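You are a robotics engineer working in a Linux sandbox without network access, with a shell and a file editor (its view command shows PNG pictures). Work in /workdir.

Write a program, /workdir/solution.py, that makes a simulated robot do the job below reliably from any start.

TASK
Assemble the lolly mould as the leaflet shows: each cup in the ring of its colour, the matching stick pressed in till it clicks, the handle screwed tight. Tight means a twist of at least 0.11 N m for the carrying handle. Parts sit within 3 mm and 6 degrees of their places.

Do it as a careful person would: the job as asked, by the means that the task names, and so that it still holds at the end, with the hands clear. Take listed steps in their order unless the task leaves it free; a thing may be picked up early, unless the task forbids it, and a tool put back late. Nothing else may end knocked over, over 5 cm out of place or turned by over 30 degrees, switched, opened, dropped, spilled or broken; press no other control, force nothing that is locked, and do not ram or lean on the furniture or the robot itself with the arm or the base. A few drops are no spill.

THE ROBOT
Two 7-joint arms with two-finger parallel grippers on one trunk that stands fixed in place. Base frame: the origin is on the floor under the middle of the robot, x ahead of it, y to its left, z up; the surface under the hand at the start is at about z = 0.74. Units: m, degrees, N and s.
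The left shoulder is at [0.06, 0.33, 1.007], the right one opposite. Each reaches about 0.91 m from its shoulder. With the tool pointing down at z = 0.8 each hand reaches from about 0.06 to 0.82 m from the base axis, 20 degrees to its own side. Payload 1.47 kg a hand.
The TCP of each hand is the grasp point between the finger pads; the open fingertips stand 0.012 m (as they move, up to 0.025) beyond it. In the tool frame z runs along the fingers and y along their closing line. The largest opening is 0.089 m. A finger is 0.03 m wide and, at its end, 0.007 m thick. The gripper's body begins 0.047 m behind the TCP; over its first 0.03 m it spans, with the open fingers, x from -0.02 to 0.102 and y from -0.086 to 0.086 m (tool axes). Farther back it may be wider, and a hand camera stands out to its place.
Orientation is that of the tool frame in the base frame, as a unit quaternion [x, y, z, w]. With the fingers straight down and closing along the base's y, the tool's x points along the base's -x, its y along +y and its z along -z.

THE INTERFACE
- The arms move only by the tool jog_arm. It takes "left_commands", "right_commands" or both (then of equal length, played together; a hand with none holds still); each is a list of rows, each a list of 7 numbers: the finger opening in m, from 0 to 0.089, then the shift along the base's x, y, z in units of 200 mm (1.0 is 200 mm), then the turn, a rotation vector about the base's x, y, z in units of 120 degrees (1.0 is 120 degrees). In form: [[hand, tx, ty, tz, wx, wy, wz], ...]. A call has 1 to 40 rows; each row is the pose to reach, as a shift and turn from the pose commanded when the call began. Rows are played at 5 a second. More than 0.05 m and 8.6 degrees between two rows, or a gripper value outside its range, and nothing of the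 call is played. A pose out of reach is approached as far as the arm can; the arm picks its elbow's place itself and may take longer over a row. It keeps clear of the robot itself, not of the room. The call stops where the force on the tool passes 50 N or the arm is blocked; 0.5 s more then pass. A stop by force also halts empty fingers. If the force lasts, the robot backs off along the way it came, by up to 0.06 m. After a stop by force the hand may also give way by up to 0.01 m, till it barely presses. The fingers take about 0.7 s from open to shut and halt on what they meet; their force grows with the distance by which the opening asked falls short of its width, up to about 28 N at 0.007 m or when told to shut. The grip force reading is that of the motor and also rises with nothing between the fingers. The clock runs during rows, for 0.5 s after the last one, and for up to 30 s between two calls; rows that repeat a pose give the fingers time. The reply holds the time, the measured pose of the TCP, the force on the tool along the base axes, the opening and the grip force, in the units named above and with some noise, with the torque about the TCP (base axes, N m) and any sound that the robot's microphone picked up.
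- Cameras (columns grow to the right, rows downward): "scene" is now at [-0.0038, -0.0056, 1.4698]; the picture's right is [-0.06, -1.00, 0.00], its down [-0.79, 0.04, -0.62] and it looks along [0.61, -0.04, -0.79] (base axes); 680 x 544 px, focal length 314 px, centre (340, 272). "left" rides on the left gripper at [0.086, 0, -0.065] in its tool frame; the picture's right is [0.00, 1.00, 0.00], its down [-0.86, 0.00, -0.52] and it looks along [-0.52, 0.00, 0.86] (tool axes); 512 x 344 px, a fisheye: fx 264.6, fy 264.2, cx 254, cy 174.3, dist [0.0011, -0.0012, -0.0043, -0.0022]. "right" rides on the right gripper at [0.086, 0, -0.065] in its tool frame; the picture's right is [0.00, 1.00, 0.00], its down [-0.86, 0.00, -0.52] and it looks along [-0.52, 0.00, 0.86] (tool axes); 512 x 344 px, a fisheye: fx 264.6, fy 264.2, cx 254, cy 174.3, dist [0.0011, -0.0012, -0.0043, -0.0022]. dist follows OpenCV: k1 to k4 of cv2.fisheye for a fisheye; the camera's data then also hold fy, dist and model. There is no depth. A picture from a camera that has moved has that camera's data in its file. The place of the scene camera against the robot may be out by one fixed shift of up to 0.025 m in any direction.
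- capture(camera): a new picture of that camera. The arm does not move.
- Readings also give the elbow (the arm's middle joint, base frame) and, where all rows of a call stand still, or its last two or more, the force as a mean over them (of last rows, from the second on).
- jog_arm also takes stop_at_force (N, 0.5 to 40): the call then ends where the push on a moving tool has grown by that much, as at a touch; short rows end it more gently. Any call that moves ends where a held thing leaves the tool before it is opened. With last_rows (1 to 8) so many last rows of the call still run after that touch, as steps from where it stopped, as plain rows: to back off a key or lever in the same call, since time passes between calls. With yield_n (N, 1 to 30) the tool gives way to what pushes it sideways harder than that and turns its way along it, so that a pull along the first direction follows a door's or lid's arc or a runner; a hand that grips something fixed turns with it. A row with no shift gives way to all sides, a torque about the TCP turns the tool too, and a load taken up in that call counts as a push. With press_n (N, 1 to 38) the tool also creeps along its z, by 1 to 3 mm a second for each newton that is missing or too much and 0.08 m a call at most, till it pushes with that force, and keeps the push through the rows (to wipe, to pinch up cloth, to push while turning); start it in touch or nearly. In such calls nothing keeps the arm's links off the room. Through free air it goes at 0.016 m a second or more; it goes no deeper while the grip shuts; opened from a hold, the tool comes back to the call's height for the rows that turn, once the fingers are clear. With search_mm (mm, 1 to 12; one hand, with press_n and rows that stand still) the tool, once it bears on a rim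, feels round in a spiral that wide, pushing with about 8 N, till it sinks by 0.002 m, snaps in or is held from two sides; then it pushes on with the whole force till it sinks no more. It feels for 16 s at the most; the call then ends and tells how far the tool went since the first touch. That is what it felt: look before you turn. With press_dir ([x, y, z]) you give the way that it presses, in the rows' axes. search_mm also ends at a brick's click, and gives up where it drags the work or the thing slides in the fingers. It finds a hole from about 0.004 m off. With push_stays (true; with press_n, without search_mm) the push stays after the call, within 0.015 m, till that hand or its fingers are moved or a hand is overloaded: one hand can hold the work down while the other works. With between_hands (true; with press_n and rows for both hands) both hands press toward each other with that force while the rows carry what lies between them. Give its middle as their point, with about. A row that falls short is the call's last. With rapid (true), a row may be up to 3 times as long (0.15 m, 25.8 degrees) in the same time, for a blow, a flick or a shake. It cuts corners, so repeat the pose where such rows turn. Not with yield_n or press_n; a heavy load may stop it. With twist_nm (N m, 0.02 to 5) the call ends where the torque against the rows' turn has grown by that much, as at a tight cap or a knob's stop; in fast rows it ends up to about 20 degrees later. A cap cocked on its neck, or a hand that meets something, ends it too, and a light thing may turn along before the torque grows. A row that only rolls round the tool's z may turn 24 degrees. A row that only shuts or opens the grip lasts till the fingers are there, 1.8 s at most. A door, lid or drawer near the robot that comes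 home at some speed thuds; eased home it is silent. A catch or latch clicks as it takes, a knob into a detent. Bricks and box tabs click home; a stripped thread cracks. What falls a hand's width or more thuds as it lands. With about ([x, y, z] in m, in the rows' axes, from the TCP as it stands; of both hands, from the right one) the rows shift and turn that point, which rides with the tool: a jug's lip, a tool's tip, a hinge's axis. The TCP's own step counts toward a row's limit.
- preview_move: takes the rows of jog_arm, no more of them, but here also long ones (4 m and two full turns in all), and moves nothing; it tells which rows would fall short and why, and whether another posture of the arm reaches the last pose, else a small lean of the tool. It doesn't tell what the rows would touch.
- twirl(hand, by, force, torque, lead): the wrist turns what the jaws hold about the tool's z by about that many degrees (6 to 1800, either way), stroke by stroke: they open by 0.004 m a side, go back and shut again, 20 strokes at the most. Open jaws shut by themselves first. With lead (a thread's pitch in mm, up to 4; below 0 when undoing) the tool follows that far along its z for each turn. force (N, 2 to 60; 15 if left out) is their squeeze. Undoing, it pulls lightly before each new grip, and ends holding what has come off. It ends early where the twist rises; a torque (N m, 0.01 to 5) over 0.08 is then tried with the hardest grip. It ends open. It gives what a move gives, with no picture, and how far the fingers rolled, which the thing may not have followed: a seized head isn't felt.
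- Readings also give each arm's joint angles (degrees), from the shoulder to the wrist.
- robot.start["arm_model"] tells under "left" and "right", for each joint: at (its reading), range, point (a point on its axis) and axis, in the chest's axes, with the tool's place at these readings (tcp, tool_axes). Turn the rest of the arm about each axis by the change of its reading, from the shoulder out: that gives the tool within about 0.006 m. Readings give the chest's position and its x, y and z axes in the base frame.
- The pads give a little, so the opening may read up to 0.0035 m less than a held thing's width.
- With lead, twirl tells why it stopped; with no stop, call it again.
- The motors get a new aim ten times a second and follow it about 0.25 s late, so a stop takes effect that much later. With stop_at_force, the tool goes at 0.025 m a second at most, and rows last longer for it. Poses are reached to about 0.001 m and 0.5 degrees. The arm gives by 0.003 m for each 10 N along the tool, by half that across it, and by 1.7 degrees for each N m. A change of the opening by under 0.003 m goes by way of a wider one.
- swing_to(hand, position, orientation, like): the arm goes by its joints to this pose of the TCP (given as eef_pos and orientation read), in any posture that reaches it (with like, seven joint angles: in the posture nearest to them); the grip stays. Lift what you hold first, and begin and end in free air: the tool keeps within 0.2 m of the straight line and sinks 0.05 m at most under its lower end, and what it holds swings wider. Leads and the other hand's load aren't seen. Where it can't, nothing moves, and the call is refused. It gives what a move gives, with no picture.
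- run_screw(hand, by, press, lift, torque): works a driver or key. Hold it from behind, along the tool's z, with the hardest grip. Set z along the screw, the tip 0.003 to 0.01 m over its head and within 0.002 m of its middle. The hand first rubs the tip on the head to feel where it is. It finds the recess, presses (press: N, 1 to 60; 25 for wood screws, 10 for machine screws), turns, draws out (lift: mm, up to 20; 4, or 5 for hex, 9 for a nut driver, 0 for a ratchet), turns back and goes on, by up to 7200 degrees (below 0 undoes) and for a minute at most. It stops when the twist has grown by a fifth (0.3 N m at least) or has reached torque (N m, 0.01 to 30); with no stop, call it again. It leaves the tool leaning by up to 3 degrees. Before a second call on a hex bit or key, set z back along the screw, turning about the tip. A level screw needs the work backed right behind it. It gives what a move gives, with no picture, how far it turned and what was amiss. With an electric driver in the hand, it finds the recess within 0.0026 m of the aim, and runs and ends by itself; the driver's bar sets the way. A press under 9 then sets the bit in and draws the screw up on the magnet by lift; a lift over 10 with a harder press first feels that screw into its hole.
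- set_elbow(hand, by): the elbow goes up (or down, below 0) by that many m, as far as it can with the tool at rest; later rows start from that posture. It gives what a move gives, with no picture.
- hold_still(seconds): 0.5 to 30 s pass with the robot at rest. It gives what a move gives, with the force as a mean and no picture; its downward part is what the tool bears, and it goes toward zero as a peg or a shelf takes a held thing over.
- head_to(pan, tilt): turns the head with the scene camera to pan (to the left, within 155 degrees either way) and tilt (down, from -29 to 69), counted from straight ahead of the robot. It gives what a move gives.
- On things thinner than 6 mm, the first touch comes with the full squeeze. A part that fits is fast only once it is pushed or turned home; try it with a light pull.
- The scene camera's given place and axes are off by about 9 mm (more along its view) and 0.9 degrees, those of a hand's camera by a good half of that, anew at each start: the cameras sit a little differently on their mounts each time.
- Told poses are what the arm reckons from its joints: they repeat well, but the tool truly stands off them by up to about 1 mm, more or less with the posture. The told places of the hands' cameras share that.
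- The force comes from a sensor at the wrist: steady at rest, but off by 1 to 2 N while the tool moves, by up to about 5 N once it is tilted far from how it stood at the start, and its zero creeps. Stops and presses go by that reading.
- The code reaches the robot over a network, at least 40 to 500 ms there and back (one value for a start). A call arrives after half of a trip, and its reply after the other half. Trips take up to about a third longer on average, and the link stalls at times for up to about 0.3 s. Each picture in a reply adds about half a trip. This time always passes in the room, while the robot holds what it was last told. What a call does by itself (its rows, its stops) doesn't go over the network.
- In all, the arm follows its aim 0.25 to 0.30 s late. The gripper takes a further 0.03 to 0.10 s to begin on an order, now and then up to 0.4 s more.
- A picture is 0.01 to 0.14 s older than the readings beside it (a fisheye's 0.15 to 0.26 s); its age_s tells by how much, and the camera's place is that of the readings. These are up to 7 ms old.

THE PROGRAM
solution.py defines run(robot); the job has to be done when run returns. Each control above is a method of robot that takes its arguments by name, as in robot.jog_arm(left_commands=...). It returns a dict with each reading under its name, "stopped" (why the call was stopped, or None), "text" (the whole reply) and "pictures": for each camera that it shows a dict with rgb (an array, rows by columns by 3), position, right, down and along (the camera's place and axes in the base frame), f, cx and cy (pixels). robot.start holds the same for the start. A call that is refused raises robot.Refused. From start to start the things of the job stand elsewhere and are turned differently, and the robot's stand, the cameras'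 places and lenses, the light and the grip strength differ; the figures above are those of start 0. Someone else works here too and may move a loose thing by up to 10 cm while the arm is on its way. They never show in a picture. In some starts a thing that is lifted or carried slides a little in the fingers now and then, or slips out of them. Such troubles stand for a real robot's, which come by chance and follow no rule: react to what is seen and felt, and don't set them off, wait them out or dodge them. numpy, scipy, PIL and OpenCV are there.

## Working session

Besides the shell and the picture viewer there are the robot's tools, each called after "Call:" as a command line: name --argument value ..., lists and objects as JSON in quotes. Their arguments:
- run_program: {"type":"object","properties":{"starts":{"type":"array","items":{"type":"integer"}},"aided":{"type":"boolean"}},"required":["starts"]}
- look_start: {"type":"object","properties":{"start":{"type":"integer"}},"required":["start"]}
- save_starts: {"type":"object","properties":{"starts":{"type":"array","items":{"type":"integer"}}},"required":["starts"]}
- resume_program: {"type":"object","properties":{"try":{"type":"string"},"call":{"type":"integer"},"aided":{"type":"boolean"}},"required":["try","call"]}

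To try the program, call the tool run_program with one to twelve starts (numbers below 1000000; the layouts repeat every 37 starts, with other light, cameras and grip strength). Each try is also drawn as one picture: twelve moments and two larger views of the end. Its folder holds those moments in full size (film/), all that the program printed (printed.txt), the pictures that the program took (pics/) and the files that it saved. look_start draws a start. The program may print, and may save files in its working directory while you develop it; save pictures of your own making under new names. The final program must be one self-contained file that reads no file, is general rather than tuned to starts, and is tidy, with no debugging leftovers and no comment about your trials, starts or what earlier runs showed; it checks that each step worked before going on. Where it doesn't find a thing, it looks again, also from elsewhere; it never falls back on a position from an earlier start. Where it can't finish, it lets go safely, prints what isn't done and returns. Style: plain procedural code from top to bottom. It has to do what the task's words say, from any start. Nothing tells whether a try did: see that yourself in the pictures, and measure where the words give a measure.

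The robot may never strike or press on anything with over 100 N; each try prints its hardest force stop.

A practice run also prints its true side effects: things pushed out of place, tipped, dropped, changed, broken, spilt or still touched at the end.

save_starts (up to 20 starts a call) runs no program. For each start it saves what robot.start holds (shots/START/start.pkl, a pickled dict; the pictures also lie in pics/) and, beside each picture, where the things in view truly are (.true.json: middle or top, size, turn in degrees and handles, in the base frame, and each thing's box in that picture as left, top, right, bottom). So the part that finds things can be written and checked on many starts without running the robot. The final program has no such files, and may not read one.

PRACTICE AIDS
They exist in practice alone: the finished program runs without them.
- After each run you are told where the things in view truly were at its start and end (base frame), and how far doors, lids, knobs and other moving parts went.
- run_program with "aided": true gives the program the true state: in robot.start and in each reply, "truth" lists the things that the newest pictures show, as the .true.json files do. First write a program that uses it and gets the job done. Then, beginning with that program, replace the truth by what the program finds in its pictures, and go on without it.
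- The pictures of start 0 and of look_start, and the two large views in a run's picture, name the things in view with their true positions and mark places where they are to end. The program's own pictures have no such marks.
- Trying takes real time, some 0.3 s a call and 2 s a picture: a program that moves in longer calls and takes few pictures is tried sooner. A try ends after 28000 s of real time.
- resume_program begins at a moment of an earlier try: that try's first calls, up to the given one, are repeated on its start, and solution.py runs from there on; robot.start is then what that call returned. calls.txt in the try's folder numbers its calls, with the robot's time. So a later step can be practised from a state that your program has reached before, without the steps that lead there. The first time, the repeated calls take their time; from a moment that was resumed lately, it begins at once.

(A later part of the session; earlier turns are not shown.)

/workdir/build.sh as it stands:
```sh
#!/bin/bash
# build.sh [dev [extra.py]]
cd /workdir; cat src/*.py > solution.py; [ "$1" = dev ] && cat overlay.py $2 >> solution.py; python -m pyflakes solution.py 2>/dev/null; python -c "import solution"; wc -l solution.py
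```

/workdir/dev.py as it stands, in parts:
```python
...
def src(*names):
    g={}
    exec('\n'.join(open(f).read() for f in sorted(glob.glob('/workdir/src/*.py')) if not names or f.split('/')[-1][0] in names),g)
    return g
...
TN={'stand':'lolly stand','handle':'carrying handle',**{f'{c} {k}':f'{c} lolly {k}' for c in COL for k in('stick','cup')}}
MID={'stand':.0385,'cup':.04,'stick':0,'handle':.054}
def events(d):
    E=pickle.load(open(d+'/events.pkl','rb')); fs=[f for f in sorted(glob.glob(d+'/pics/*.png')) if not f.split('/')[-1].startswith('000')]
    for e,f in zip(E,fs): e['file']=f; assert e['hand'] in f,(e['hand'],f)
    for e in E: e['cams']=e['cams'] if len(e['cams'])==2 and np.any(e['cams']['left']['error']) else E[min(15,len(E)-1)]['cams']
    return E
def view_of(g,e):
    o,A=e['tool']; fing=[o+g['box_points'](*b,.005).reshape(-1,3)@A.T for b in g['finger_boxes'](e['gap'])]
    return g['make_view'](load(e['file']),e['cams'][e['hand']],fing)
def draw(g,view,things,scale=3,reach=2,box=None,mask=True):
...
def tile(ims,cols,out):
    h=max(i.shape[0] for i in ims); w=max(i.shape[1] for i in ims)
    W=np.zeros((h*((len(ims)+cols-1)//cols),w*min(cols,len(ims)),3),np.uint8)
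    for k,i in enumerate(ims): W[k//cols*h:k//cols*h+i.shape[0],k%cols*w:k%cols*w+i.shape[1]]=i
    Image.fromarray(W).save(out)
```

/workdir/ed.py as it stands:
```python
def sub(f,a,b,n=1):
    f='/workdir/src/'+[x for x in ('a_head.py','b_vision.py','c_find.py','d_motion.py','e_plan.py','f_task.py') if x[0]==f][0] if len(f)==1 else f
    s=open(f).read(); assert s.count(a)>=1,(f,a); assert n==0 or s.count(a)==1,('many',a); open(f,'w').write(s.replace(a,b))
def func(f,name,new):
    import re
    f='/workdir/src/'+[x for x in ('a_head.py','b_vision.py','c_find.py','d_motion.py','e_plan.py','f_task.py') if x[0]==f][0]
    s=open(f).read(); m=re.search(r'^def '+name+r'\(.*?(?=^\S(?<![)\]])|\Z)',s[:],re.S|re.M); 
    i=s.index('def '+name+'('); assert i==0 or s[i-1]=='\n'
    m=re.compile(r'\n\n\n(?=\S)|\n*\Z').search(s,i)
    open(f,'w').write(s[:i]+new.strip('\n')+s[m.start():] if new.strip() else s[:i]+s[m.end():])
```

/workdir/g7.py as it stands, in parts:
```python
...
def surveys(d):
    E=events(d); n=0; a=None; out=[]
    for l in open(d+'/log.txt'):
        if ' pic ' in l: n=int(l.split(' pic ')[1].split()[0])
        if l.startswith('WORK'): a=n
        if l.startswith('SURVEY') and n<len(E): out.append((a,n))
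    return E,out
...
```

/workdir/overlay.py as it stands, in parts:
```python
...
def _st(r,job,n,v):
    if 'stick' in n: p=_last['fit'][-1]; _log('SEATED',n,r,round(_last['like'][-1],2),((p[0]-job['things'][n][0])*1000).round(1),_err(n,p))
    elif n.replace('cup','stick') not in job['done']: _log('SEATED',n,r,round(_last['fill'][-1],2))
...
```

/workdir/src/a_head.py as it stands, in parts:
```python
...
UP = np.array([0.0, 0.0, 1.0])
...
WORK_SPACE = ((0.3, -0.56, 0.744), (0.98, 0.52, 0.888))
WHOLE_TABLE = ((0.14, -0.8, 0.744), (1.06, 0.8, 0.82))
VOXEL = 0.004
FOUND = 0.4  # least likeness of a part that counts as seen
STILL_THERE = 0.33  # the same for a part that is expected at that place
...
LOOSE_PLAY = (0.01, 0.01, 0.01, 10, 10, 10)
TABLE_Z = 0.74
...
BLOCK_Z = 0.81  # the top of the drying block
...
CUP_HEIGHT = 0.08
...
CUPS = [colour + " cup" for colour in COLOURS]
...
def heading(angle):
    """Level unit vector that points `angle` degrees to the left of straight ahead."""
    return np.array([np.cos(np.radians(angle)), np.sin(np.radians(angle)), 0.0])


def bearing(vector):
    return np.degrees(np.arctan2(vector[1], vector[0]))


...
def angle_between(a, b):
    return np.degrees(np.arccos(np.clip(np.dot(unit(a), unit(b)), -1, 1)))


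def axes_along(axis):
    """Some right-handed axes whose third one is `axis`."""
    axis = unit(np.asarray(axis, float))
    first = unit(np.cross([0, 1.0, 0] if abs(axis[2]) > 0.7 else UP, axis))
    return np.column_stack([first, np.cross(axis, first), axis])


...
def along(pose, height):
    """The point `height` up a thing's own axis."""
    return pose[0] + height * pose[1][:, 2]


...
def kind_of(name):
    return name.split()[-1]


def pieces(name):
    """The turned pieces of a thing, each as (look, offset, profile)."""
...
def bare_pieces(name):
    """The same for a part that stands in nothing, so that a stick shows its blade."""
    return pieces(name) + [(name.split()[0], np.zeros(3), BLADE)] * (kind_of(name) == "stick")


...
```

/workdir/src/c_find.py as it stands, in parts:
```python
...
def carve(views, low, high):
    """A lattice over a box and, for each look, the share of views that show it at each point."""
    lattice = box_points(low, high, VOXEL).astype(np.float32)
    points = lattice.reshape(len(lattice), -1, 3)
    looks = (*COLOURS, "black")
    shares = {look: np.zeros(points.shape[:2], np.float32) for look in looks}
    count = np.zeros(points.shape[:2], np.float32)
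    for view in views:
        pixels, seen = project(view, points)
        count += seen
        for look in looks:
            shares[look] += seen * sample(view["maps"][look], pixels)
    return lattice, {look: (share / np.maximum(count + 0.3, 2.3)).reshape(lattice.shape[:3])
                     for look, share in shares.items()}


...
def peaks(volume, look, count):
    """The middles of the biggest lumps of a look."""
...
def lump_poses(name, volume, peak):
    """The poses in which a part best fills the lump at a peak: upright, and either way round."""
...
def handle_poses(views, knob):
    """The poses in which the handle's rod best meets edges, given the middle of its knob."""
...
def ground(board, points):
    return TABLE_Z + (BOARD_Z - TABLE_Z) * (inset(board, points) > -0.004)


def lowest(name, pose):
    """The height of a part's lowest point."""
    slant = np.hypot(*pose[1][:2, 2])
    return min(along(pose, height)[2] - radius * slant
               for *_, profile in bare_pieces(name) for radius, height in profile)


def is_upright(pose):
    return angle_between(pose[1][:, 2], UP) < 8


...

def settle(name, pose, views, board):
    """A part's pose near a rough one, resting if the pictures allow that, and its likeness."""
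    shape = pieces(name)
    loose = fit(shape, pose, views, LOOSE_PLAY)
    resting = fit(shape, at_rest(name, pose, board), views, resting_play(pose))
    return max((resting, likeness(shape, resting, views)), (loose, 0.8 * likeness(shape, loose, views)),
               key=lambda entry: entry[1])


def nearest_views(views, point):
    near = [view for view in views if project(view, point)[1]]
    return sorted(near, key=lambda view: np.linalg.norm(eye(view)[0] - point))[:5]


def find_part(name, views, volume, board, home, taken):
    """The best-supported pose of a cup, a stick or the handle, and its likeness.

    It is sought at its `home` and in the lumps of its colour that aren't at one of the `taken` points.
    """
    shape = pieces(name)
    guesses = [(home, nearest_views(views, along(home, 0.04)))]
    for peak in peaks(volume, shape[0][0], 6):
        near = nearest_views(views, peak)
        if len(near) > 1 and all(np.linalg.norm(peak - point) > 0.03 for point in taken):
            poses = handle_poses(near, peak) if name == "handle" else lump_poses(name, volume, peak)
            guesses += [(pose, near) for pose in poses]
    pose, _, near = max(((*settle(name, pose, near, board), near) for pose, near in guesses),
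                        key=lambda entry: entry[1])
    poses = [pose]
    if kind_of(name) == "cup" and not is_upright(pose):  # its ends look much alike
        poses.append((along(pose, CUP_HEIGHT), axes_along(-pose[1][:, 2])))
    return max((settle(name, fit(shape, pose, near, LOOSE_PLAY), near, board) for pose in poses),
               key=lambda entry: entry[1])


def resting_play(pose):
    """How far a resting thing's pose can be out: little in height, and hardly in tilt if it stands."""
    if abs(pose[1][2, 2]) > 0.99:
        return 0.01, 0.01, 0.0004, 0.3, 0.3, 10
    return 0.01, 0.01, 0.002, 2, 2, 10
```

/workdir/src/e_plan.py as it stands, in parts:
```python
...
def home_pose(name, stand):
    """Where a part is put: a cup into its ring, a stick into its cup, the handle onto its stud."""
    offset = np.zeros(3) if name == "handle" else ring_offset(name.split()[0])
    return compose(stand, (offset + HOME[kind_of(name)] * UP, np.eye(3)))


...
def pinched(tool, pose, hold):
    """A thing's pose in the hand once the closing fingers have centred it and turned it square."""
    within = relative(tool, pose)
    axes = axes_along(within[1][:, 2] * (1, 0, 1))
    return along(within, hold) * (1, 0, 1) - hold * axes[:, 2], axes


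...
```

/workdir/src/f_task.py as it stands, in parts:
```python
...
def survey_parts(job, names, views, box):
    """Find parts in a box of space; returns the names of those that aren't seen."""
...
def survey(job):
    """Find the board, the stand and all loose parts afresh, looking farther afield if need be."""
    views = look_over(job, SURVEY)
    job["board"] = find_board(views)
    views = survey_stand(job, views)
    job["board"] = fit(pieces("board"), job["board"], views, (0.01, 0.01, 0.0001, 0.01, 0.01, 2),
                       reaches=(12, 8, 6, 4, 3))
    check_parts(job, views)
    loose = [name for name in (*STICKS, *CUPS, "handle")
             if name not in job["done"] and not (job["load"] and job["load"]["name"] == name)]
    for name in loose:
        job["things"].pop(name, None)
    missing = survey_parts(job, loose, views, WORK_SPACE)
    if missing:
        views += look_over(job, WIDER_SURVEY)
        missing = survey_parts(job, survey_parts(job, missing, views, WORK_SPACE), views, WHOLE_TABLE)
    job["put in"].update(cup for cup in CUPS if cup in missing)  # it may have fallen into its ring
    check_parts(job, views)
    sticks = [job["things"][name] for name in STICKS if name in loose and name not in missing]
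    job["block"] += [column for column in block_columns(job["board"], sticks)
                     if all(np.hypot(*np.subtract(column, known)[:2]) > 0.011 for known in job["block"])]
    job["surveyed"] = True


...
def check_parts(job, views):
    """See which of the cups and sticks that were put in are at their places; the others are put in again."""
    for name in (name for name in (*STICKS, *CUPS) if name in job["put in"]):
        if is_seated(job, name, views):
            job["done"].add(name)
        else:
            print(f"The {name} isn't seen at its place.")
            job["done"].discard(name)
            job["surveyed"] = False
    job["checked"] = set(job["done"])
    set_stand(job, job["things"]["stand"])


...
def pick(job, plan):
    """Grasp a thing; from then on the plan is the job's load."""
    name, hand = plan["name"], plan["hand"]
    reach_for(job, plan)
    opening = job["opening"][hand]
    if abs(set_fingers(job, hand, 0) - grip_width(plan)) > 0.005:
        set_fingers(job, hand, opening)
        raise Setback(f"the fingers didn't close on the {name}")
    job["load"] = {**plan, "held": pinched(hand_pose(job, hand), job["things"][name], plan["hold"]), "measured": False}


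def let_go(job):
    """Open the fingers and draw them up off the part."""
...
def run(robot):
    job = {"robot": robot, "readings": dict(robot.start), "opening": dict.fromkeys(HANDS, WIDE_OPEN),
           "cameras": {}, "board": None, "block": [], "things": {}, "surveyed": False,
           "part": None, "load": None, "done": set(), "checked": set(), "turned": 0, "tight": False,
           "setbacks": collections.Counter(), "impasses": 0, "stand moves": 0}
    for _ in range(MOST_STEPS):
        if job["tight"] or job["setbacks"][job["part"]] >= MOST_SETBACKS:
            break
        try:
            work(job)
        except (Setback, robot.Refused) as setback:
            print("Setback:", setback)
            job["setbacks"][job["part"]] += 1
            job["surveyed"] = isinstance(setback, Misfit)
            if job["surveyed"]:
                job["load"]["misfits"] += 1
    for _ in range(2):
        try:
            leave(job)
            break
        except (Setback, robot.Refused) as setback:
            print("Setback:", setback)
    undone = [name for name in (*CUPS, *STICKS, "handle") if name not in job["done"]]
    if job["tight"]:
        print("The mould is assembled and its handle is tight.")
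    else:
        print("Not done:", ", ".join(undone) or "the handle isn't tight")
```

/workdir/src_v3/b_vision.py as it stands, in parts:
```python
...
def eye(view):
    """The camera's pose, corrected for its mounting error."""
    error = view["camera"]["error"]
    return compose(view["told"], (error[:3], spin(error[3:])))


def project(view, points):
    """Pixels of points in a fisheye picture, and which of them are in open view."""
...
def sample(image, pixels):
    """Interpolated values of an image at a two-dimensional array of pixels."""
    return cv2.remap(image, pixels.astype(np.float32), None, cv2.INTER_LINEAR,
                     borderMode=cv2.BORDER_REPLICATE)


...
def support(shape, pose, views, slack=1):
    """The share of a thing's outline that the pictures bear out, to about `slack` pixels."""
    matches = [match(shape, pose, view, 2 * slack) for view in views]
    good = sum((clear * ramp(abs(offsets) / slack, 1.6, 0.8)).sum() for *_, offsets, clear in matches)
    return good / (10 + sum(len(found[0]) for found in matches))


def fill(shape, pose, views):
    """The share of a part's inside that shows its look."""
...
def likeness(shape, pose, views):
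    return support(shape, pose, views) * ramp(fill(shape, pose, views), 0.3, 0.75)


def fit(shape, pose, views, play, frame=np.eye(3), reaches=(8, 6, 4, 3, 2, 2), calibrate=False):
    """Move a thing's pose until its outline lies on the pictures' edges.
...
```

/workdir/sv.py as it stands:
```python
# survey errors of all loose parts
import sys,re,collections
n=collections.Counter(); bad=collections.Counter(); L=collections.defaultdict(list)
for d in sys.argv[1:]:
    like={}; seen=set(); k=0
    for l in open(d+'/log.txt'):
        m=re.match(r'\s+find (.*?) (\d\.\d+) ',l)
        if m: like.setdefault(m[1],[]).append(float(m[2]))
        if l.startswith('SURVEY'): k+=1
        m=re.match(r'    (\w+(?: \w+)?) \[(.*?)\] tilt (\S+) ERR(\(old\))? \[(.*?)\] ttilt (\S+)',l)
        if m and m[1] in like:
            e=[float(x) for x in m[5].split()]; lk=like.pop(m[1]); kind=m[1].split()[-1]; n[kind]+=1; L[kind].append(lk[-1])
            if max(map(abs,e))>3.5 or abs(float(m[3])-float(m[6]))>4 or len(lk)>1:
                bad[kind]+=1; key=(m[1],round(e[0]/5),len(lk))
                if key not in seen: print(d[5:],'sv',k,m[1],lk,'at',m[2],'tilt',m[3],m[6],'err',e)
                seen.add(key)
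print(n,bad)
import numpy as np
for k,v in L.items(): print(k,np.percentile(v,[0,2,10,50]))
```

```bash
cd /workdir && cat ed.py && cat > ch5.py <<'EOF'
from ed import *
sub('f','''        missing = survey_parts(job, survey_parts(job, missing, views, WORK_SPACE), views, WHOLE_TABLE)
    job["put in"].update(cup for cup in CUPS if cup in missing)  # it may have fallen into its ring
    check_parts(job, views)
''','''        missing = survey_parts(job, survey_parts(job, missing, views, WORK_SPACE), views, WHOLE_TABLE)
        job["put in"].update(cup for cup in CUPS if cup in missing)  # it may have fallen into its ring
        check_parts(job, views)
''')
sub('f','''    job["load"] = {**plan, "held": pinched(''','''    job["put in"].discard(name)
    job["load"] = {**plan, "held": pinched(''')
sub('f','''    job["done"].add(name)
    job["things"][name] = home_pose(name, job["things"]["stand"])
    let_go(job)''','''    job["put in"].add(name)
    job["done"].add(name)
    job["things"][name] = home_pose(name, job["things"]["stand"])
    let_go(job)''')
sub('f','''"part": None, "load": None, "done": set(), "checked": set(), "turned": 0, "tight": False,
           "setbacks": collections.Counter(), "impasses": 0, "stand moves": 0}''','''"part": None, "load": None, "put in": set(), "done": set(), "checked": set(), "turned": 0, "tight": False,
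           "setbacks": collections.Counter(), "impasses": 0, "stand moves": 0}''')
EOF
python ch5.py && sed -i "s/((p\[0\]-job\['things'\]\[n\]\[0\])\*1000)/((p[0]-home_pose(n,job['things']['stand'])[0])*1000)/" overlay.py && ./build.sh && python sv.py runs/01[1-4]_start* | cut -c1-190
```

```text
def sub(f,a,b,n=1):
    f='/workdir/src/'+[x for x in ('a_head.py','b_vision.py','c_find.py','d_motion.py','e_plan.py','f_task.py') if x[0]==f][0] if len(f)==1 else f
    s=open(f).read(); assert s.count(a)>=1,(f,a); assert n==0 or s.count(a)==1,('many',a); open(f,'w').write(s.replace(a,b))
def func(f,name,new):
    import re
    f='/workdir/src/'+[x for x in ('a_head.py','b_vision.py','c_find.py','d_motion.py','e_plan.py','f_task.py') if x[0]==f][0]
    s=open(f).read(); m=re.search(r'^def '+name+r'\(.*?(?=^\S(?<![)\]])|\Z)',s[:],re.S|re.M); 
    i=s.index('def '+name+'('); assert i==0 or s[i-1]=='\n'
    m=re.compile(r'\n\n\n(?=\S)|\n*\Z').search(s,i)
    open(f,'w').write(s[:i]+new.strip('\n')+s[m.start():] if new.strip() else s[:i]+s[m.end():])
1690 solution.py
011_start23 sv 4 blue cup [0.32, 0.37, 0.93] at  0.2892 -0.3206  0.7555 tilt 86.0 87 err [0.2, 2.4, -0.5]
011_start8 sv 1 orange cup [0.59] at 0.3798 0.2969 0.7561 tilt 91.1 87 err [-3.2, 1.9, 0.1]
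012_start11 sv 1 handle [0.62] at  0.8169 -0.2282  0.8016 tilt 7.2 0 err [3.9, -3.2, -0.4]
012_start15 sv 1 orange cup [0.5] at 0.5551 0.2059 0.7826 tilt 3.8 0 err [-0.9, -0.1, -5.4]
012_start15 sv 1 handle [0.37, 0.81] at  0.5238 -0.3938  0.802  tilt 0.0 0 err [-0.2, -0.8, -0.0]
012_start15 sv 2 handle [0.44] at 0.2766 0.2193 0.8239 tilt 35.9 0 err [-247.4, 612.3, 21.9]
012_start18 sv 9 handle [0.39, 0.62] at  0.9199 -0.331   0.7537 tilt 88.4 85 err [0.9, -2.0, 1.7]
012_start20 sv 1 handle [0.26, 0.7] at  0.657  -0.0603  0.8019 tilt 0.1 0 err [-0.0, 0.7, -0.1]
012_start3 sv 1 handle [0.24, 0.83] at  0.5593 -0.3106  0.8021 tilt 0.1 0 err [-0.7, 0.4, 0.1]
012_start5 sv 2 handle [0.53] at  0.4476 -0.1599  0.7943 tilt 12.7 0 err [-7.4, -4.9, 0.3]
014_start11 sv 2 handle [0.66] at  0.8167 -0.2364  0.8027 tilt 16.9 0 err [3.7, -11.4, 0.7]
014_start15 sv 1 orange cup [0.51] at 0.5553 0.2057 0.7823 tilt 3.1 0 err [-0.7, -0.3, -5.7]
014_start15 sv 1 handle [0.38, 0.81] at  0.524  -0.3934  0.802  tilt 0.0 0 err [-0.0, -0.4, 0.0]
014_start15 sv 2 handle [0.42] at 0.2772 0.2192 0.8246 tilt 36.5 0 err [-246.8, 612.2, 22.6]
014_start15 sv 4 handle [0.48] at 0.316  0.1854 0.8681 tilt 43.7 0 err [-208.0, 578.4, 66.1]
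014_start15 sv 5 handle [0.45] at 0.2729 0.2277 0.8193 tilt 36.6 0 err [-251.1, 620.7, 17.3]
014_start15 sv 8 handle [0.45] at 0.3105 0.1954 0.8618 tilt 44.4 0 err [-213.5, 588.4, 59.8]
014_start20 sv 1 handle [0.26, 0.75] at  0.657  -0.0602  0.8019 tilt 0.0 0 err [0.0, 0.8, -0.1]
014_start22 sv 4 handle [0.4] at  0.6747 -0.0584  0.7986 tilt 20.3 35 err [14.7, 37.6, -5.4]
014_start22 sv 9 handle [0.39, 0.39, 0.31, 0.38, 0.38, 0.31, 0.42] at  0.6753 -0.0583  0.7984 tilt 20.6 35 err [15.3, 37.7, -5.6]
014_start24 sv 2 green stick [0.51] at  0.6475 -0.0103  0.81   tilt 0.0 162 err [2.5, -2.3, -17.0]
014_start3 sv 1 handle [0.24, 0.85] at  0.5592 -0.3112  0.802  tilt 0.1 0 err [-0.8, -0.2, 0.0]
014_start5 sv 2 handle [0.49] at  0.4484 -0.159   0.7939 tilt 11.0 0 err [-6.6, -4.0, -0.1]
014_start5 sv 7 blue cup [0.35, 0.35, 0.35, 0.39, 0.39, 0.39, 0.36, 0.36, 0.36, 0.39, 0.39, 0.39, 0.41] at 0.5515 0.0543 0.7961 tilt 15.8 0 err [1.5, -9.7, -0.9]
Counter({'stick': 528, 'cup': 374, 'handle': 135}) Counter({'handle': 42, 'cup': 6, 'stick': 1})
stick [0.42   0.5354 0.73   0.83  ]
cup [0.41  0.57  0.623 0.77 ]
handle [0.4    0.4168 0.51   0.69  ]
```

```bash
cd /workdir && cat > h1.py <<'EOF'
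from dev import *
import sys
from g7 import surveys
G=src(); globals().update(G)
ims=[]
for a in sys.argv[1:]:
    d,k=a.split(':'); d='runs/'+d; E,S=surveys(d); a,b=S[int(k)-1]; nx=E[b]
    V=[view_of(G,{**e,'cams':nx['cams']}) for e in E[a:min(b,a+14)]]; t=E[b-1]['T']['carrying handle']
    c=np.array(t['centre']); pose=(c-.054*UP,np.eye(3)); near=nearest_views(V,c+.044*UP)
    print(d,k,c,t['tilt'],'like',round(likeness(pieces('handle'),pose,near),2),[(round(support(pieces('handle'),pose,[v]),2),round(float(fill(pieces('handle'),pose,[v])),2)) for v in near],len([v for v in V if project(v,c+.044*UP)[1]]))
    vol=carve(V,*WORK_SPACE); print('  peaks',[p.round(3).tolist() for p in peaks(vol,'black',8)])
    row=[]
    for v in near:
        u=project(v,c)[0].astype(int); x=int(np.clip(u[0]-50,0,412)); y=int(np.clip(u[1]-45,0,254))
        row.append(draw(G,v,[('handle',pose)],box=(x,y,x+100,y+90)))
    ims+=row+[np.zeros_like(row[0])]*(5-len(row))
tile(ims,5,'t.png')
EOF
python h1.py 014_start3:1 014_start15:2 014_start20:1 014_start5:2 014_start11:2
```

```text
runs/014_start3 1 [ 0.56  -0.311  0.802] 0 like 0.92 [(np.float64(0.82), 0.99), (np.float64(0.87), 0.94), (np.float64(0.83), 0.99)] 3
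  peaks [[0.3, -0.12, 0.86], [0.3, 0.168, 0.86], [0.328, -0.108, 0.888], [0.3, -0.024, 0.864], [0.3, 0.072, 0.852], [0.324, -0.004, 0.888], [0.56, -0.312, 0.848], [0.3, -0.232, 0.864]]
runs/014_start15 2 [ 0.524 -0.393  0.802] 0 like 0.58 [(np.float64(0.75), 0.55), (np.float64(0.7), 0.74)] 2
  peaks [[0.3, 0.052, 0.852], [0.344, 0.08, 0.888], [0.3, 0.216, 0.848], [0.332, 0.008, 0.888], [0.348, 0.236, 0.888], [0.332, 0.18, 0.888], [0.868, 0.52, 0.812], [0.3, -0.08, 0.828]]
runs/014_start20 1 [ 0.657 -0.061  0.802] 0 like 0.65 [(np.float64(0.77), 0.99), (np.float64(0.44), 0.99), (np.float64(0.61), 0.99), (np.float64(0.69), 0.98), (np.float64(0.48), 0.99)] 10
  peaks [[0.348, -0.084, 0.888], [0.3, 0.044, 0.848], [0.348, 0.084, 0.888], [0.336, 0.084, 0.868], [0.3, -0.116, 0.848], [0.3, -0.216, 0.848], [0.3, 0.224, 0.852], [0.656, -0.06, 0.844]]
runs/014_start5 2 [ 0.455 -0.155  0.794] 0 like 0.49 [(np.float64(0.47), 0.98), (np.float64(0.31), 0.95), (np.float64(0.47), 0.96), (np.float64(0.58), 0.73), (np.float64(0.4), 0.91)] 6
  peaks [[0.3, 0.152, 0.86], [0.3, -0.132, 0.864], [0.328, 0.144, 0.888], [0.3, -0.008, 0.86], [0.456, -0.152, 0.836], [0.3, 0.052, 0.852], [0.328, 0.032, 0.888], [0.856, 0.096, 0.8]]
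runs/014_start11 2 [ 0.813 -0.225  0.802] 0 like 0.57 [(np.float64(0.62), 0.97), (np.float64(0.22), 0.95), (np.float64(0.55), 0.83), (np.float64(0.71), 0.85)] 4
  peaks [[0.3, -0.08, 0.848], [0.344, -0.092, 0.888], [0.3, -0.216, 0.852], [0.812, -0.224, 0.844], [0.3, 0.092, 0.844], [0.3, 0.2, 0.82], [0.3, 0.168, 0.848], [0.3, 0.0, 0.852]]
```

View /workdir/t.png

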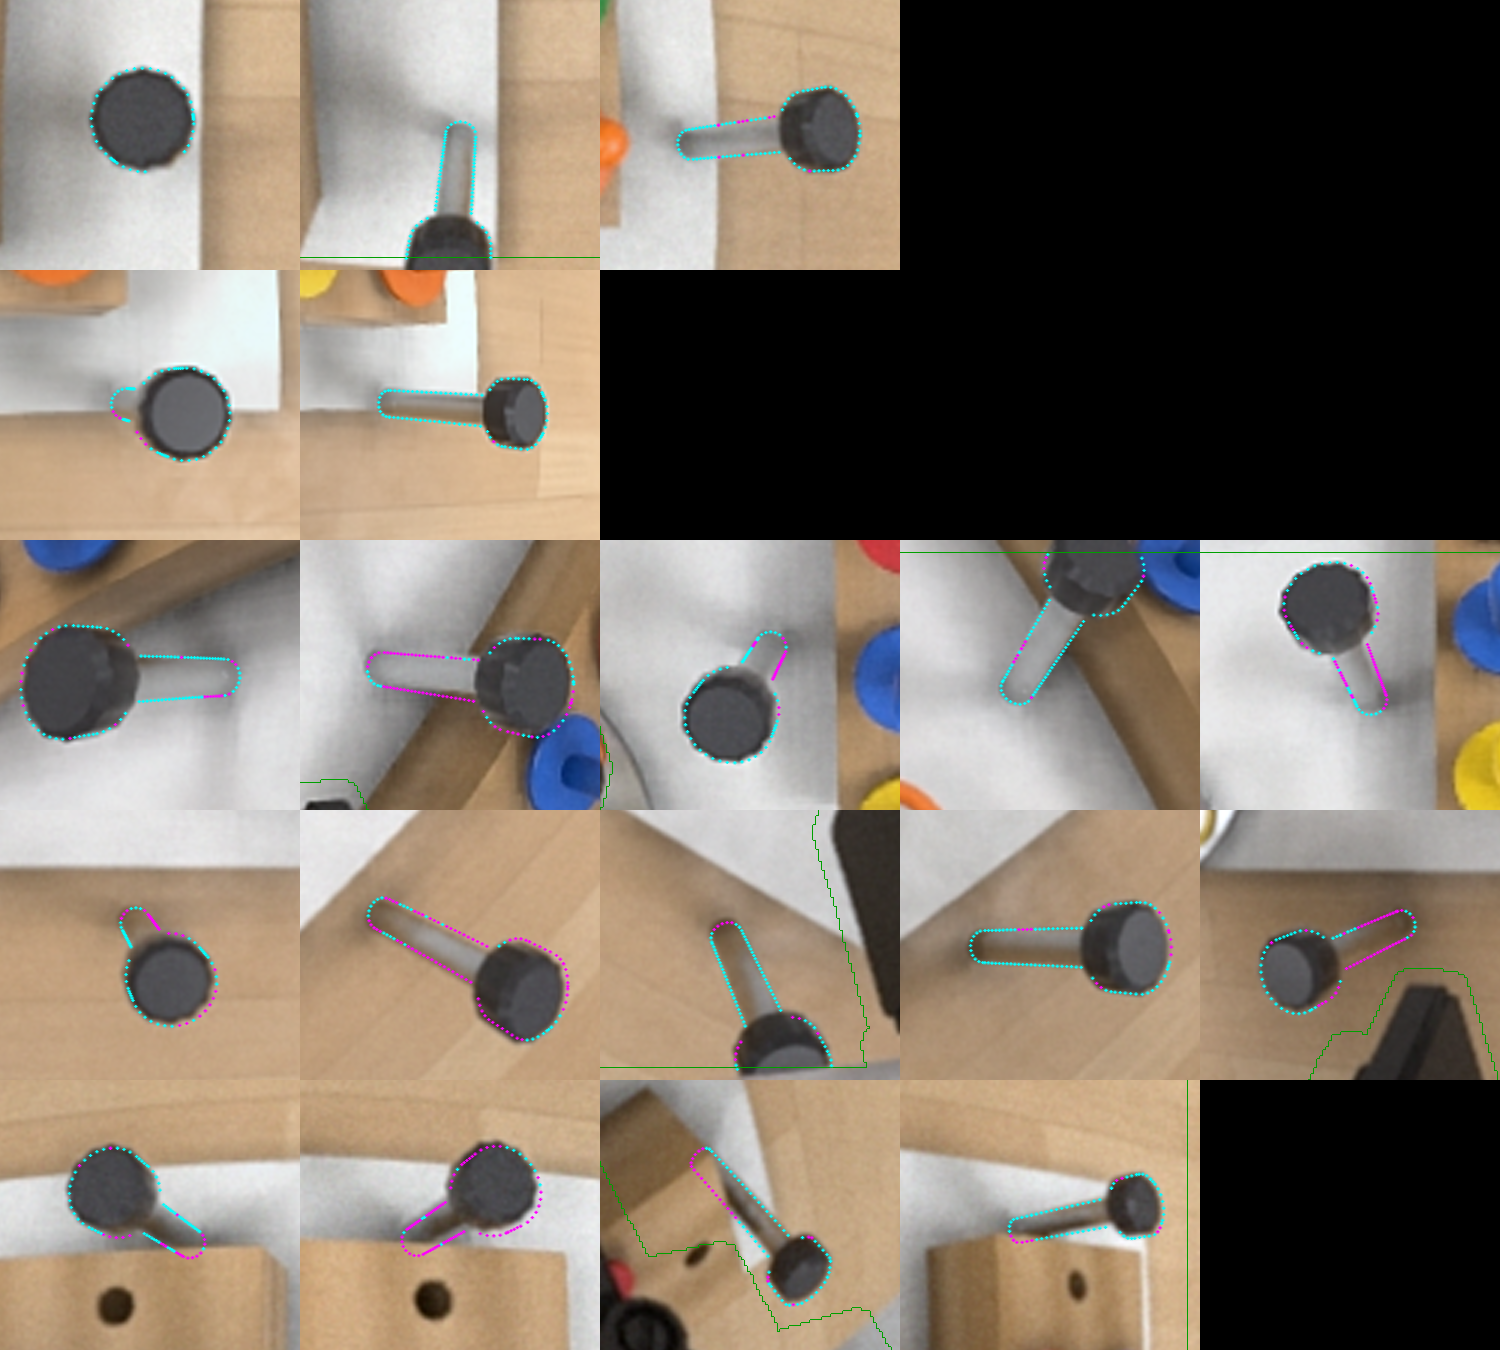

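```bash
cd /workdir && cat > h2.py <<'EOF'
from dev import *
import sys
from g7 import surveys
G=src(); globals().update(G)
ims=[]
for a in sys.argv[1:]:
    d,k=a.split(':'); d='runs/'+d; E,S=surveys(d); a,b=S[int(k)-1]; nx=E[b]
    V=[view_of(G,{**e,'cams':nx['cams']}) for e in E[a:a+4]]
    for v in V[:3]:
        im=draw(G,v,[],scale=1)
        for x,c in((.14,(255,0,0)),(.2,(0,255,0)),(.25,(0,0,255))):
            P=np.array([[x,y,.74] for y in np.arange(-.8,.8,.01)]); u,s=project(v,P)
            for p in u[s]: cv2.circle(im,tuple(p.astype(int)),1,c,-1)
        ims.append(im)
tile(ims,3,'t.png')
EOF
python h2.py 014_start3:1 014_start15:2
```

```text
(no output)
```

View /workdir/t.png

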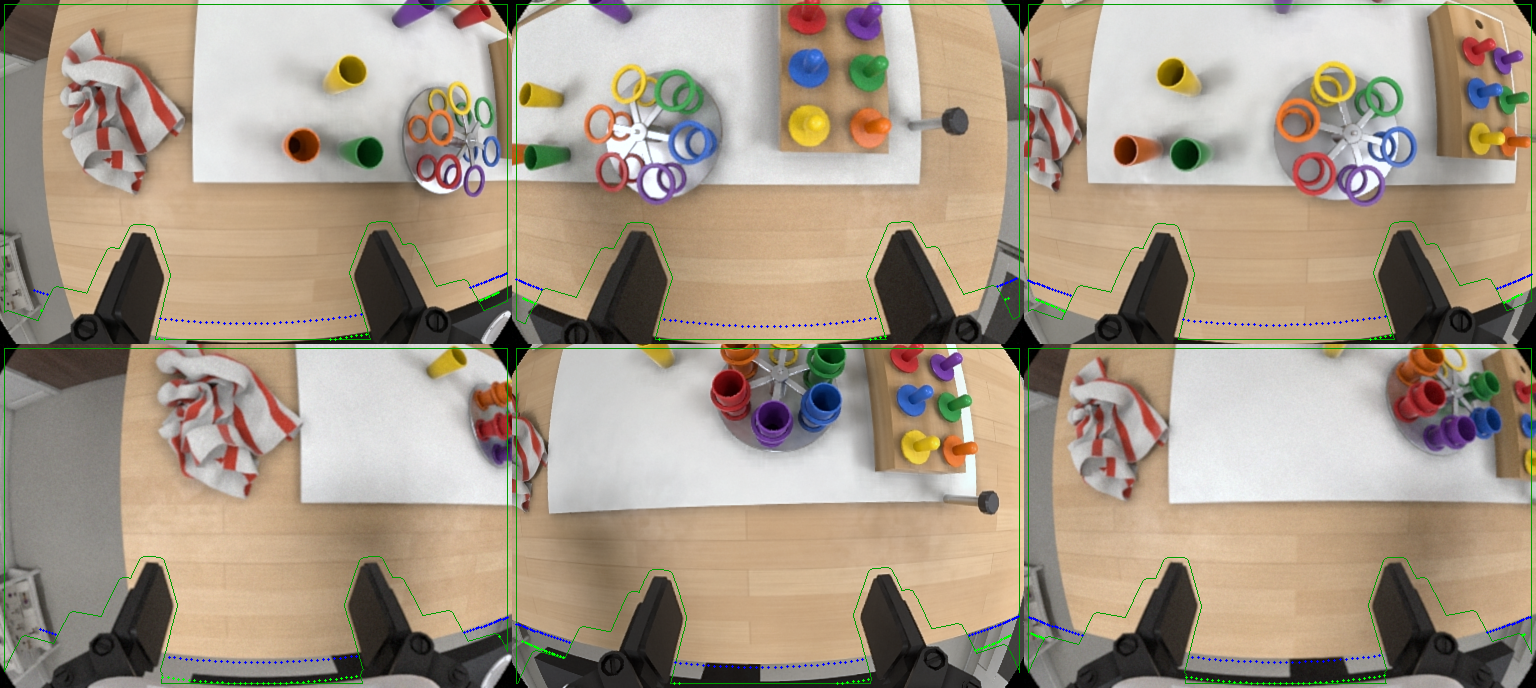

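```bash
cd /workdir && cat > ch6.py <<'EOF'
from ed import *
sub('a','''VOXEL = 0.004
''','''TABLE_FRONT = 0.28  # the robot's own dark base may show nearer than this
VOXEL = 0.004
SURE = 0.6  # least likeness of a part that needs no closer look
''')
sub('c','''        count += seen
        for look in looks:
            shares[look] += seen * sample(view["maps"][look], pixels)
''','''        x, _, z = eye(view)[0]
        on_table = x + (points[..., 0] - x) * (z - TABLE_Z) / (z - points[..., 2]) > TABLE_FRONT
        count += seen
        for look in looks:
            shares[look] += (seen & (on_table | (look != "black"))) * sample(view["maps"][look], pixels)
''')
func('c','at_rest','''
def is_lying(pose):
    return abs(pose[1][2, 2]) < 0.42


def at_rest(name, pose, board):
    """The nearest pose in which a part lies or stands on the ground or, an upright stick, in the block."""
    if not is_lying(pose):
        middle, axis = along(pose, 0.05), np.sign(pose[1][2, 2]) * UP
        pose = (middle - 0.05 * axis, axes_along(axis))
    if is_upright(pose) and kind_of(name) == "stick":
        return np.r_[pose[0][:2], BLOCK_Z], pose[1]
    return pose[0] + (ground(board, along(pose, 0.02)) - lowest(name, pose)) * UP, pose[1]
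''')
func('c','settle','''
def settle(name, pose, views, board):
    """A part's pose near a rough one, resting if the pictures allow that, and its likeness."""
    shape, resting = pieces(name), at_rest(name, pose, board)
    loose, resting = fit(shape, pose, views, LOOSE_PLAY), fit(shape, resting, views, resting_play(resting))
    return max((resting, likeness(shape, resting, views)), (loose, 0.8 * likeness(shape, loose, views)),
               key=lambda entry: entry[1])
''')
sub('c','''    pose, _, near = max(((*settle(name, pose, near, board), near) for pose, near in guesses),
                        key=lambda entry: entry[1])
    poses = [pose]
    if kind_of(name) == "cup" and not is_upright(pose):  # its ends look much alike
        poses.append((along(pose, CUP_HEIGHT), axes_along(-pose[1][:, 2])))
    return max((settle(name, fit(shape, pose, near, LOOSE_PLAY), near, board) for pose in poses),
               key=lambda entry: entry[1])
''','''    pose, alike, near = max(((*settle(name, pose, near, board), near) for pose, near in guesses),
                            key=lambda entry: entry[1])
    again = [pose]
    if kind_of(name) == "cup" and not is_upright(pose):  # its ends look much alike
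        again.append((along(pose, CUP_HEIGHT), axes_along(-pose[1][:, 2])))
    return max((pose, alike), *(settle(name, fit(shape, rough, near, LOOSE_PLAY), near, board) for rough in again),
               key=lambda entry: entry[1])
''')
EOF
cp -r src src_v4 && python ch6.py && time python g7.py runs/014_start{3,5,11,15,20,22,24} runs/012_start{5,11,15,18} | sed 's/fill \[[^]]*\]//' | cut -c1-150 > g7.out; cat g7.out | awk '!s[$1 $2 $3 $4 $5]++' | grep -v 'miss \[\]$' | head -90
```

```text
Still running in the background as job /tmp/bash_jobs.1000/c49d37def441 (pid 6552).
```

```bash
cat /tmp/bash_jobs.1000/c49d37def441/stdout /tmp/bash_jobs.1000/c49d37def441/stderr; cd /workdir; wc -l g7.out; grep -h "jog_a . n2 " runs/011_start{0,1,2,7,8,12,13,14}/log.txt | grep -o ' g0.00[0-9]*' | sort | uniq -c | head -20
```

```text
     orange cup 0.88 err [-0.3  0.4 -0.3] tilt 86/87
     orange cup 0.93 err [-0.1  0.3 -0.4] tilt 87/87
_start5 40-66  min like 0.30 miss ['blue cup']
     red cup 0.64 err [-0.3  0.6 -0.5] tilt 55/56
_start5 91-117  min like 0.33 miss ['blue cup']
_start5 117-143  min like 0.33 miss ['blue cup']
_start5 143-169  min like 0.33 miss ['blue cup']
_start5 169-183  min like 0.34 miss ['blue cup']
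_start5 183-209  min like 0.33 miss ['blue cup']
_start5 209-235  min like 0.35 miss ['blue cup']
     blue cup 0.89 err [ 0.6  1.  -0.9] tilt 87/87
     blue cup 0.90 err [ 0.3  1.  -1.2] tilt 87/87
     orange stick 0.61 err [ 0.9  1.6 -1.6] tilt 110/109
     orange stick 0.60 err [ 0.9  1.7 -1.6] tilt 110/109
     orange stick 0.57 err [ 1.3  1.  -1.7] tilt 110/109
     orange stick 0.59 err [ 0.9  0.8 -1.7] tilt 110/109
     green stick 0.52 err [0.2 0.3 0.4] tilt 110/110
     green stick 0.54 err [0.3 0.5 1. ] tilt 110/110
     green stick 0.53 err [0.4 0.3 0.7] tilt 110/110
start15 156-182  min like 0.30 miss ['green stick']
     green stick 0.55 err [0.2 0.3 0.7] tilt 110/110
     purple stick 0.46 err [-0.4  0.8 -0.4] tilt 117/117
     purple stick 0.44 err [-0.2  0.8 -1.1] tilt 116/117
     purple stick 0.42 err [-0.3  0.8 -1.3] tilt 116/117
     purple stick 0.46 err [-0.   0.5 -0.8] tilt 116/117
     purple stick 0.45 err [-0.3  0.9 -1.5] tilt 116/117
start22 111-125  min like 0.31 miss ['handle']
start22 125-139  min like 0.31 miss ['handle']
start22 139-153  min like 0.29 miss ['handle']
start22 154-180  min like 0.30 miss ['handle']
start22 180-206  min like 0.31 miss ['handle']
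start22 206-220  min like 0.28 miss ['handle']
     green stick 0.51 err [  2.5  -2.3 -17. ] tilt 0/162
start24 87-113  min like 0.24 miss ['green stick']
start24 113-139  min like 0.28 miss ['green stick']
start24 139-165  min like 0.27 miss ['green stick']
start24 165-191  min like 0.27 miss ['green stick']
start24 191-217  min like 0.27 miss ['green stick']
     handle 0.64 err [ 1.1  1.8 -1.4] tilt 85/85
     blue cup 0.88 err [ 0.3  0.7 -1.3] tilt 87/87
     orange cup 0.53 err [-0.4 -0.5 -5.3] tilt 3/0
     orange cup 0.89 err [ 0.8 -1.  -1.6] tilt 86/87
     handle 0.73 err [-0.2  0.2  0.4] tilt 85/85
     handle 0.70 err [-0.5  0.5  0.6] tilt 86/85
     handle 0.72 err [-0.1 -0.2  0.1] tilt 85/85
     handle 0.70 err [-0.5  0.4 -0.3] tilt 86/85
     handle 0.71 err [-0.6  0.3 -0.2] tilt 85/85
     handle 0.73 err [-0.5  0.6  0.1] tilt 85/85
     handle 0.70 err [-0.1  0.3  0.1] tilt 85/85
     handle 0.66 err [ 1.  -1.6 -2. ] tilt 83/85
     handle 0.62 err [ 0.9 -2.   1.7] tilt 88/85

real	15m43.327s
user	29m9.832s
sys	0m18.358s
112 g7.out
      1  g0.0051
      1  g0.0055
      2  g0.0056
```

```bash
cd /workdir && cat > h3.py <<'EOF'
from dev import *
import sys
G=src(); globals().update(G)
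ims=[]
for a in sys.argv[1:]:
    d,a,b,n=a.split(':'); n=n.replace('_',' '); a,b=int(a),int(b); d='runs/'+d; E=events(d); nx=E[min(b,len(E)-1)]
    V=[view_of(G,{**e,'cams':nx['cams']}) for e in E[a:b]]; t=E[b-1]['T'][TN[n]]
    c=np.array(t['centre']); near=nearest_views(V,c)
    print(d,n,{k:v for k,v in t.items() if k in('centre','tilt','yaw','axis','size')})
    row=[]
    for v in near:
        u=project(v,c)[0].astype(int); x=int(np.clip(u[0]-75,0,362)); y=int(np.clip(u[1]-65,0,214))
        row.append(draw(G,v,[],scale=2,box=(x,y,x+150,y+130)))
    ims+=row+[np.zeros_like(row[0])]*(5-len(row))
tile(ims,5,'t.png')
EOF
python h3.py 014_start5:91:105:blue_cup 014_start22:111:125:handle 014_start24:87:101:green_stick 012_start15:0:14:orange_cup
```

```text
runs/014_start5 blue cup {'centre': [0.55, 0.064, 0.797], 'size': [0.036, 0.036, 0.08], 'yaw': 20.0, 'tilt': 0}
runs/014_start22 handle {'centre': [0.66, -0.096, 0.804], 'size': [0.03, 0.03, 0.108], 'yaw': -159.0, 'tilt': 35}
runs/014_start24 green stick {'centre': [0.645, -0.008, 0.827], 'size': [0.042, 0.042, 0.102], 'yaw': -165.0, 'tilt': 162}
runs/012_start15 orange cup {'centre': [0.556, 0.206, 0.788], 'size': [0.036, 0.036, 0.08], 'yaw': -140.0, 'tilt': 0}
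```

View /workdir/t.png

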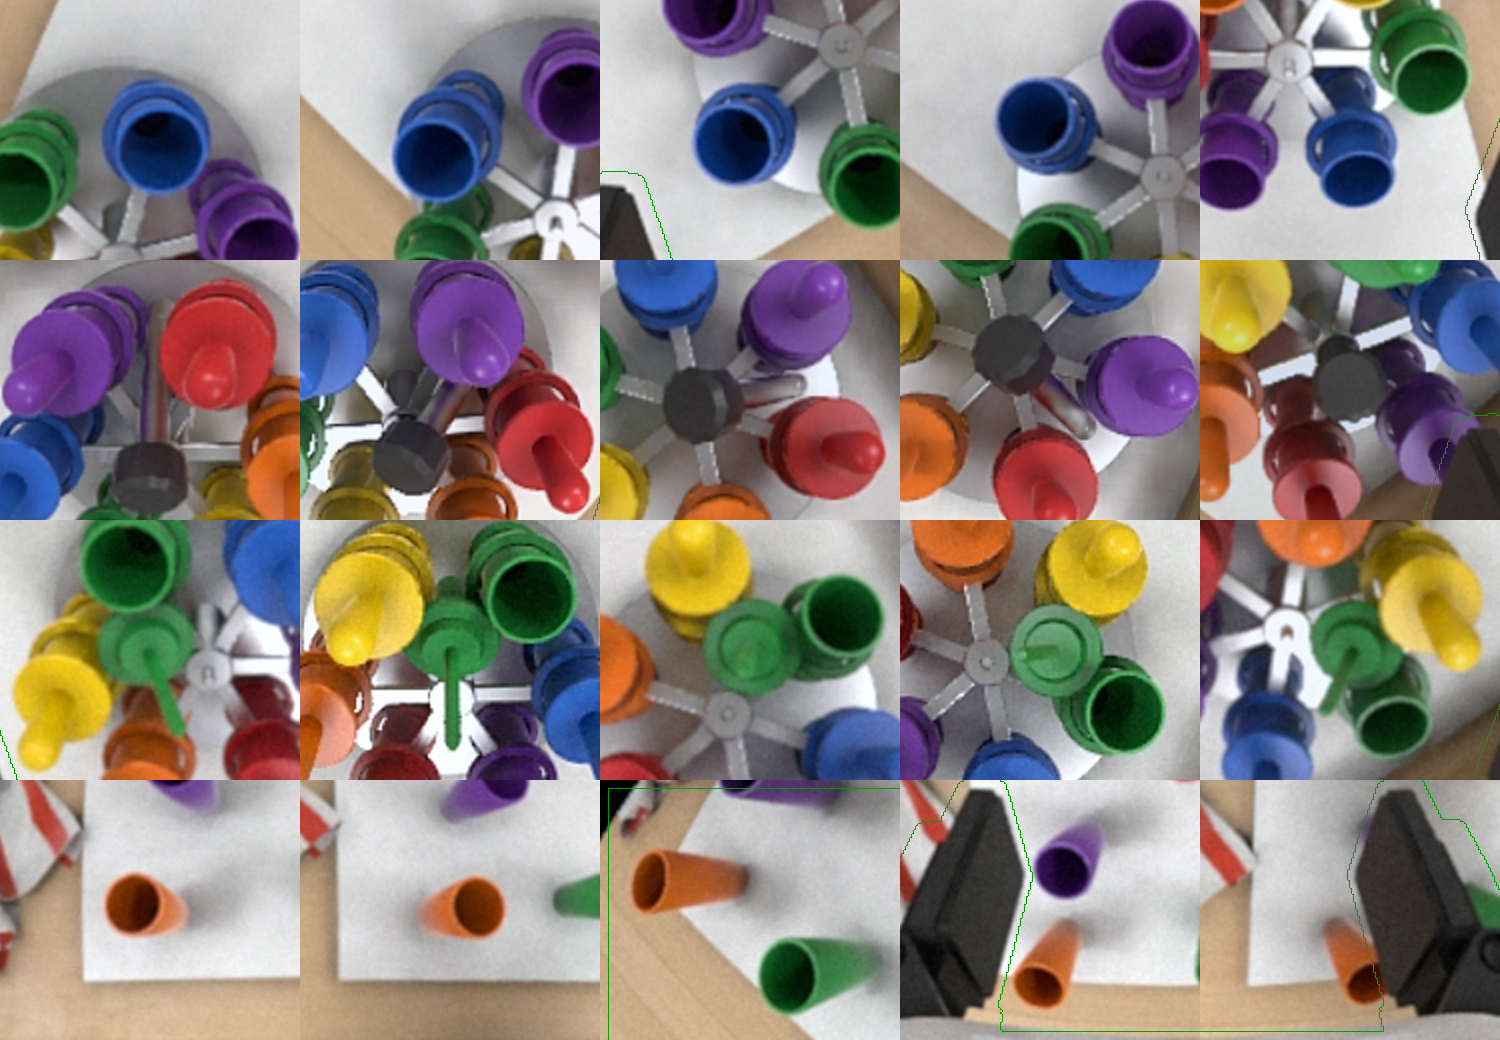

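```bash
cd /workdir && cat > h4.py <<'EOF'
from dev import *
import sys
G=src(); globals().update(G)
for a in sys.argv[1:]:
    d,a,b,n=a.split(':'); n=n.replace('_',' '); a,b=int(a),int(b); d='runs/'+d; E=events(d); nx=E[min(b,len(E)-1)]
    V=[view_of(G,{**e,'cams':nx['cams']}) for e in E[a:b]]; t=E[b-1]['T'][TN[n]]
    c=np.array(t['centre']); near=nearest_views(V,c); tl=np.radians(t['tilt'])
    P=[(c-MID[kind_of(n)]*ax,axes_along(ax)) for ax in (np.sin(tl)*heading(q)+np.cos(tl)*UP for q in range(0,360,6))]
    p=max(P,key=lambda p:support(bare_pieces(n),p,near,slack=2))
    print(d,n,t['tilt'],'bearing',bearing(p[1][:,2]).round())
    for sh in (pieces(n),bare_pieces(n)):
        q=fit(sh,p,near,LOOSE_PLAY if t['tilt'] else resting_play(p)); print('   true: like',round(likeness(sh,q,near),2),'sup',round(support(sh,q,near),2),'fill',round(fill(sh,q,near),2),((along(q,MID[kind_of(n)])-c)*1000).round(1),angle_between(q[1][:,2],UP).round())
    vol=carve(V,*WORK_SPACE); look_=pieces(n)[0][0]
    for pk in peaks(vol,look_,6):
        if np.linalg.norm(pk-c)<.07:
            nr=nearest_views(V,pk); print('   peak',((pk-c)*1000).round())
            for q in (handle_poses(nr,pk) if n=='handle' else lump_poses(n,vol,pk)):
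                r,l=settle(n,q,nr,nx['board']); print('      ',angle_between(q[1][:,2],UP).round(),bearing(q[1][:,2]).round(),'->',angle_between(r[1][:,2],UP).round(),bearing(r[1][:,2]).round(),((along(r,MID[kind_of(n)])-c)*1000).round(),round(l,2))
EOF
python h4.py 014_start22:111:125:handle 014_start24:87:101:green_stick 012_start15:0:14:orange_cup; grep -n "ERR.*ttilt [1-9][0-9]" runs/014_start20/log.txt | tail -2 | cut -c1-150;  grep -n "^SURVEY" -B3 runs/014_start20/log.txt | grep -c pic
```

```text
runs/014_start22 handle 35 bearing 72.0
   true: like 0.48 sup 0.48 fill 1.0 [-0.8  0.4 -0.5] 35.0
   true: like 0.48 sup 0.48 fill 1.0 [-0.8  0.4 -0.5] 35.0
   peak [ 8. 24. 32.]
       18.0 -120.0 -> 20.0 -117.0 [15. 38. -6.] 0.34
       0.0 0.0 -> 2.0 -103.0 [  8.  27. -10.] 0.32
       18.0 -110.0 -> 20.0 -115.0 [14. 38. -7.] 0.34
       18.0 -60.0 -> 19.0 -58.0 [ 1. 36. -7.] 0.28
runs/014_start24 green stick 162 bearing -48.0
   true: like 0.53 sup 0.53 fill 0.94 [ 0.3 -0.6 -0.2] 162.0
   true: like 0.63 sup 0.63 fill 0.94 [ 0.5 -0.4 -0.3] 162.0
   peak [ -5. -32.  -3.]
       0.0 0.0 -> 0.0 130.0 [ -6. -40. -17.] 0.24
       70.0 90.0 -> 61.0 87.0 [ -8. -39.   1.] 0.18
       70.0 -90.0 -> 60.0 -89.0 [-1. -2. -2.] 0.17
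runs/012_start15 orange cup 0 bearing 0.0
   true: like 0.5 sup 0.5 fill 0.92 [ 0.8 -0.8  0. ] 0.0
   true: like 0.5 sup 0.5 fill 0.92 [ 0.8 -0.8  0. ] 0.0
   peak [-0. -2. 20.]
       0.0 0.0 -> 3.0 -34.0 [-1. -0. -5.] 0.5
       180.0 -180.0 -> 180.0 -28.0 [-1.  1.  0.] 0.27
       45.0 -75.0 -> 0.0 43.0 [ 1. -1.  0.] 0.49
928:    purple stick [0.6287 0.0809 0.8315] tilt 116.3 ERR [-0.3  0.9 -1.5] ttilt 117
995:    purple stick [0.6289 0.0807 0.8321] tilt 116.4 ERR [-0.1  0.7 -0.9] ttilt 117
2
```

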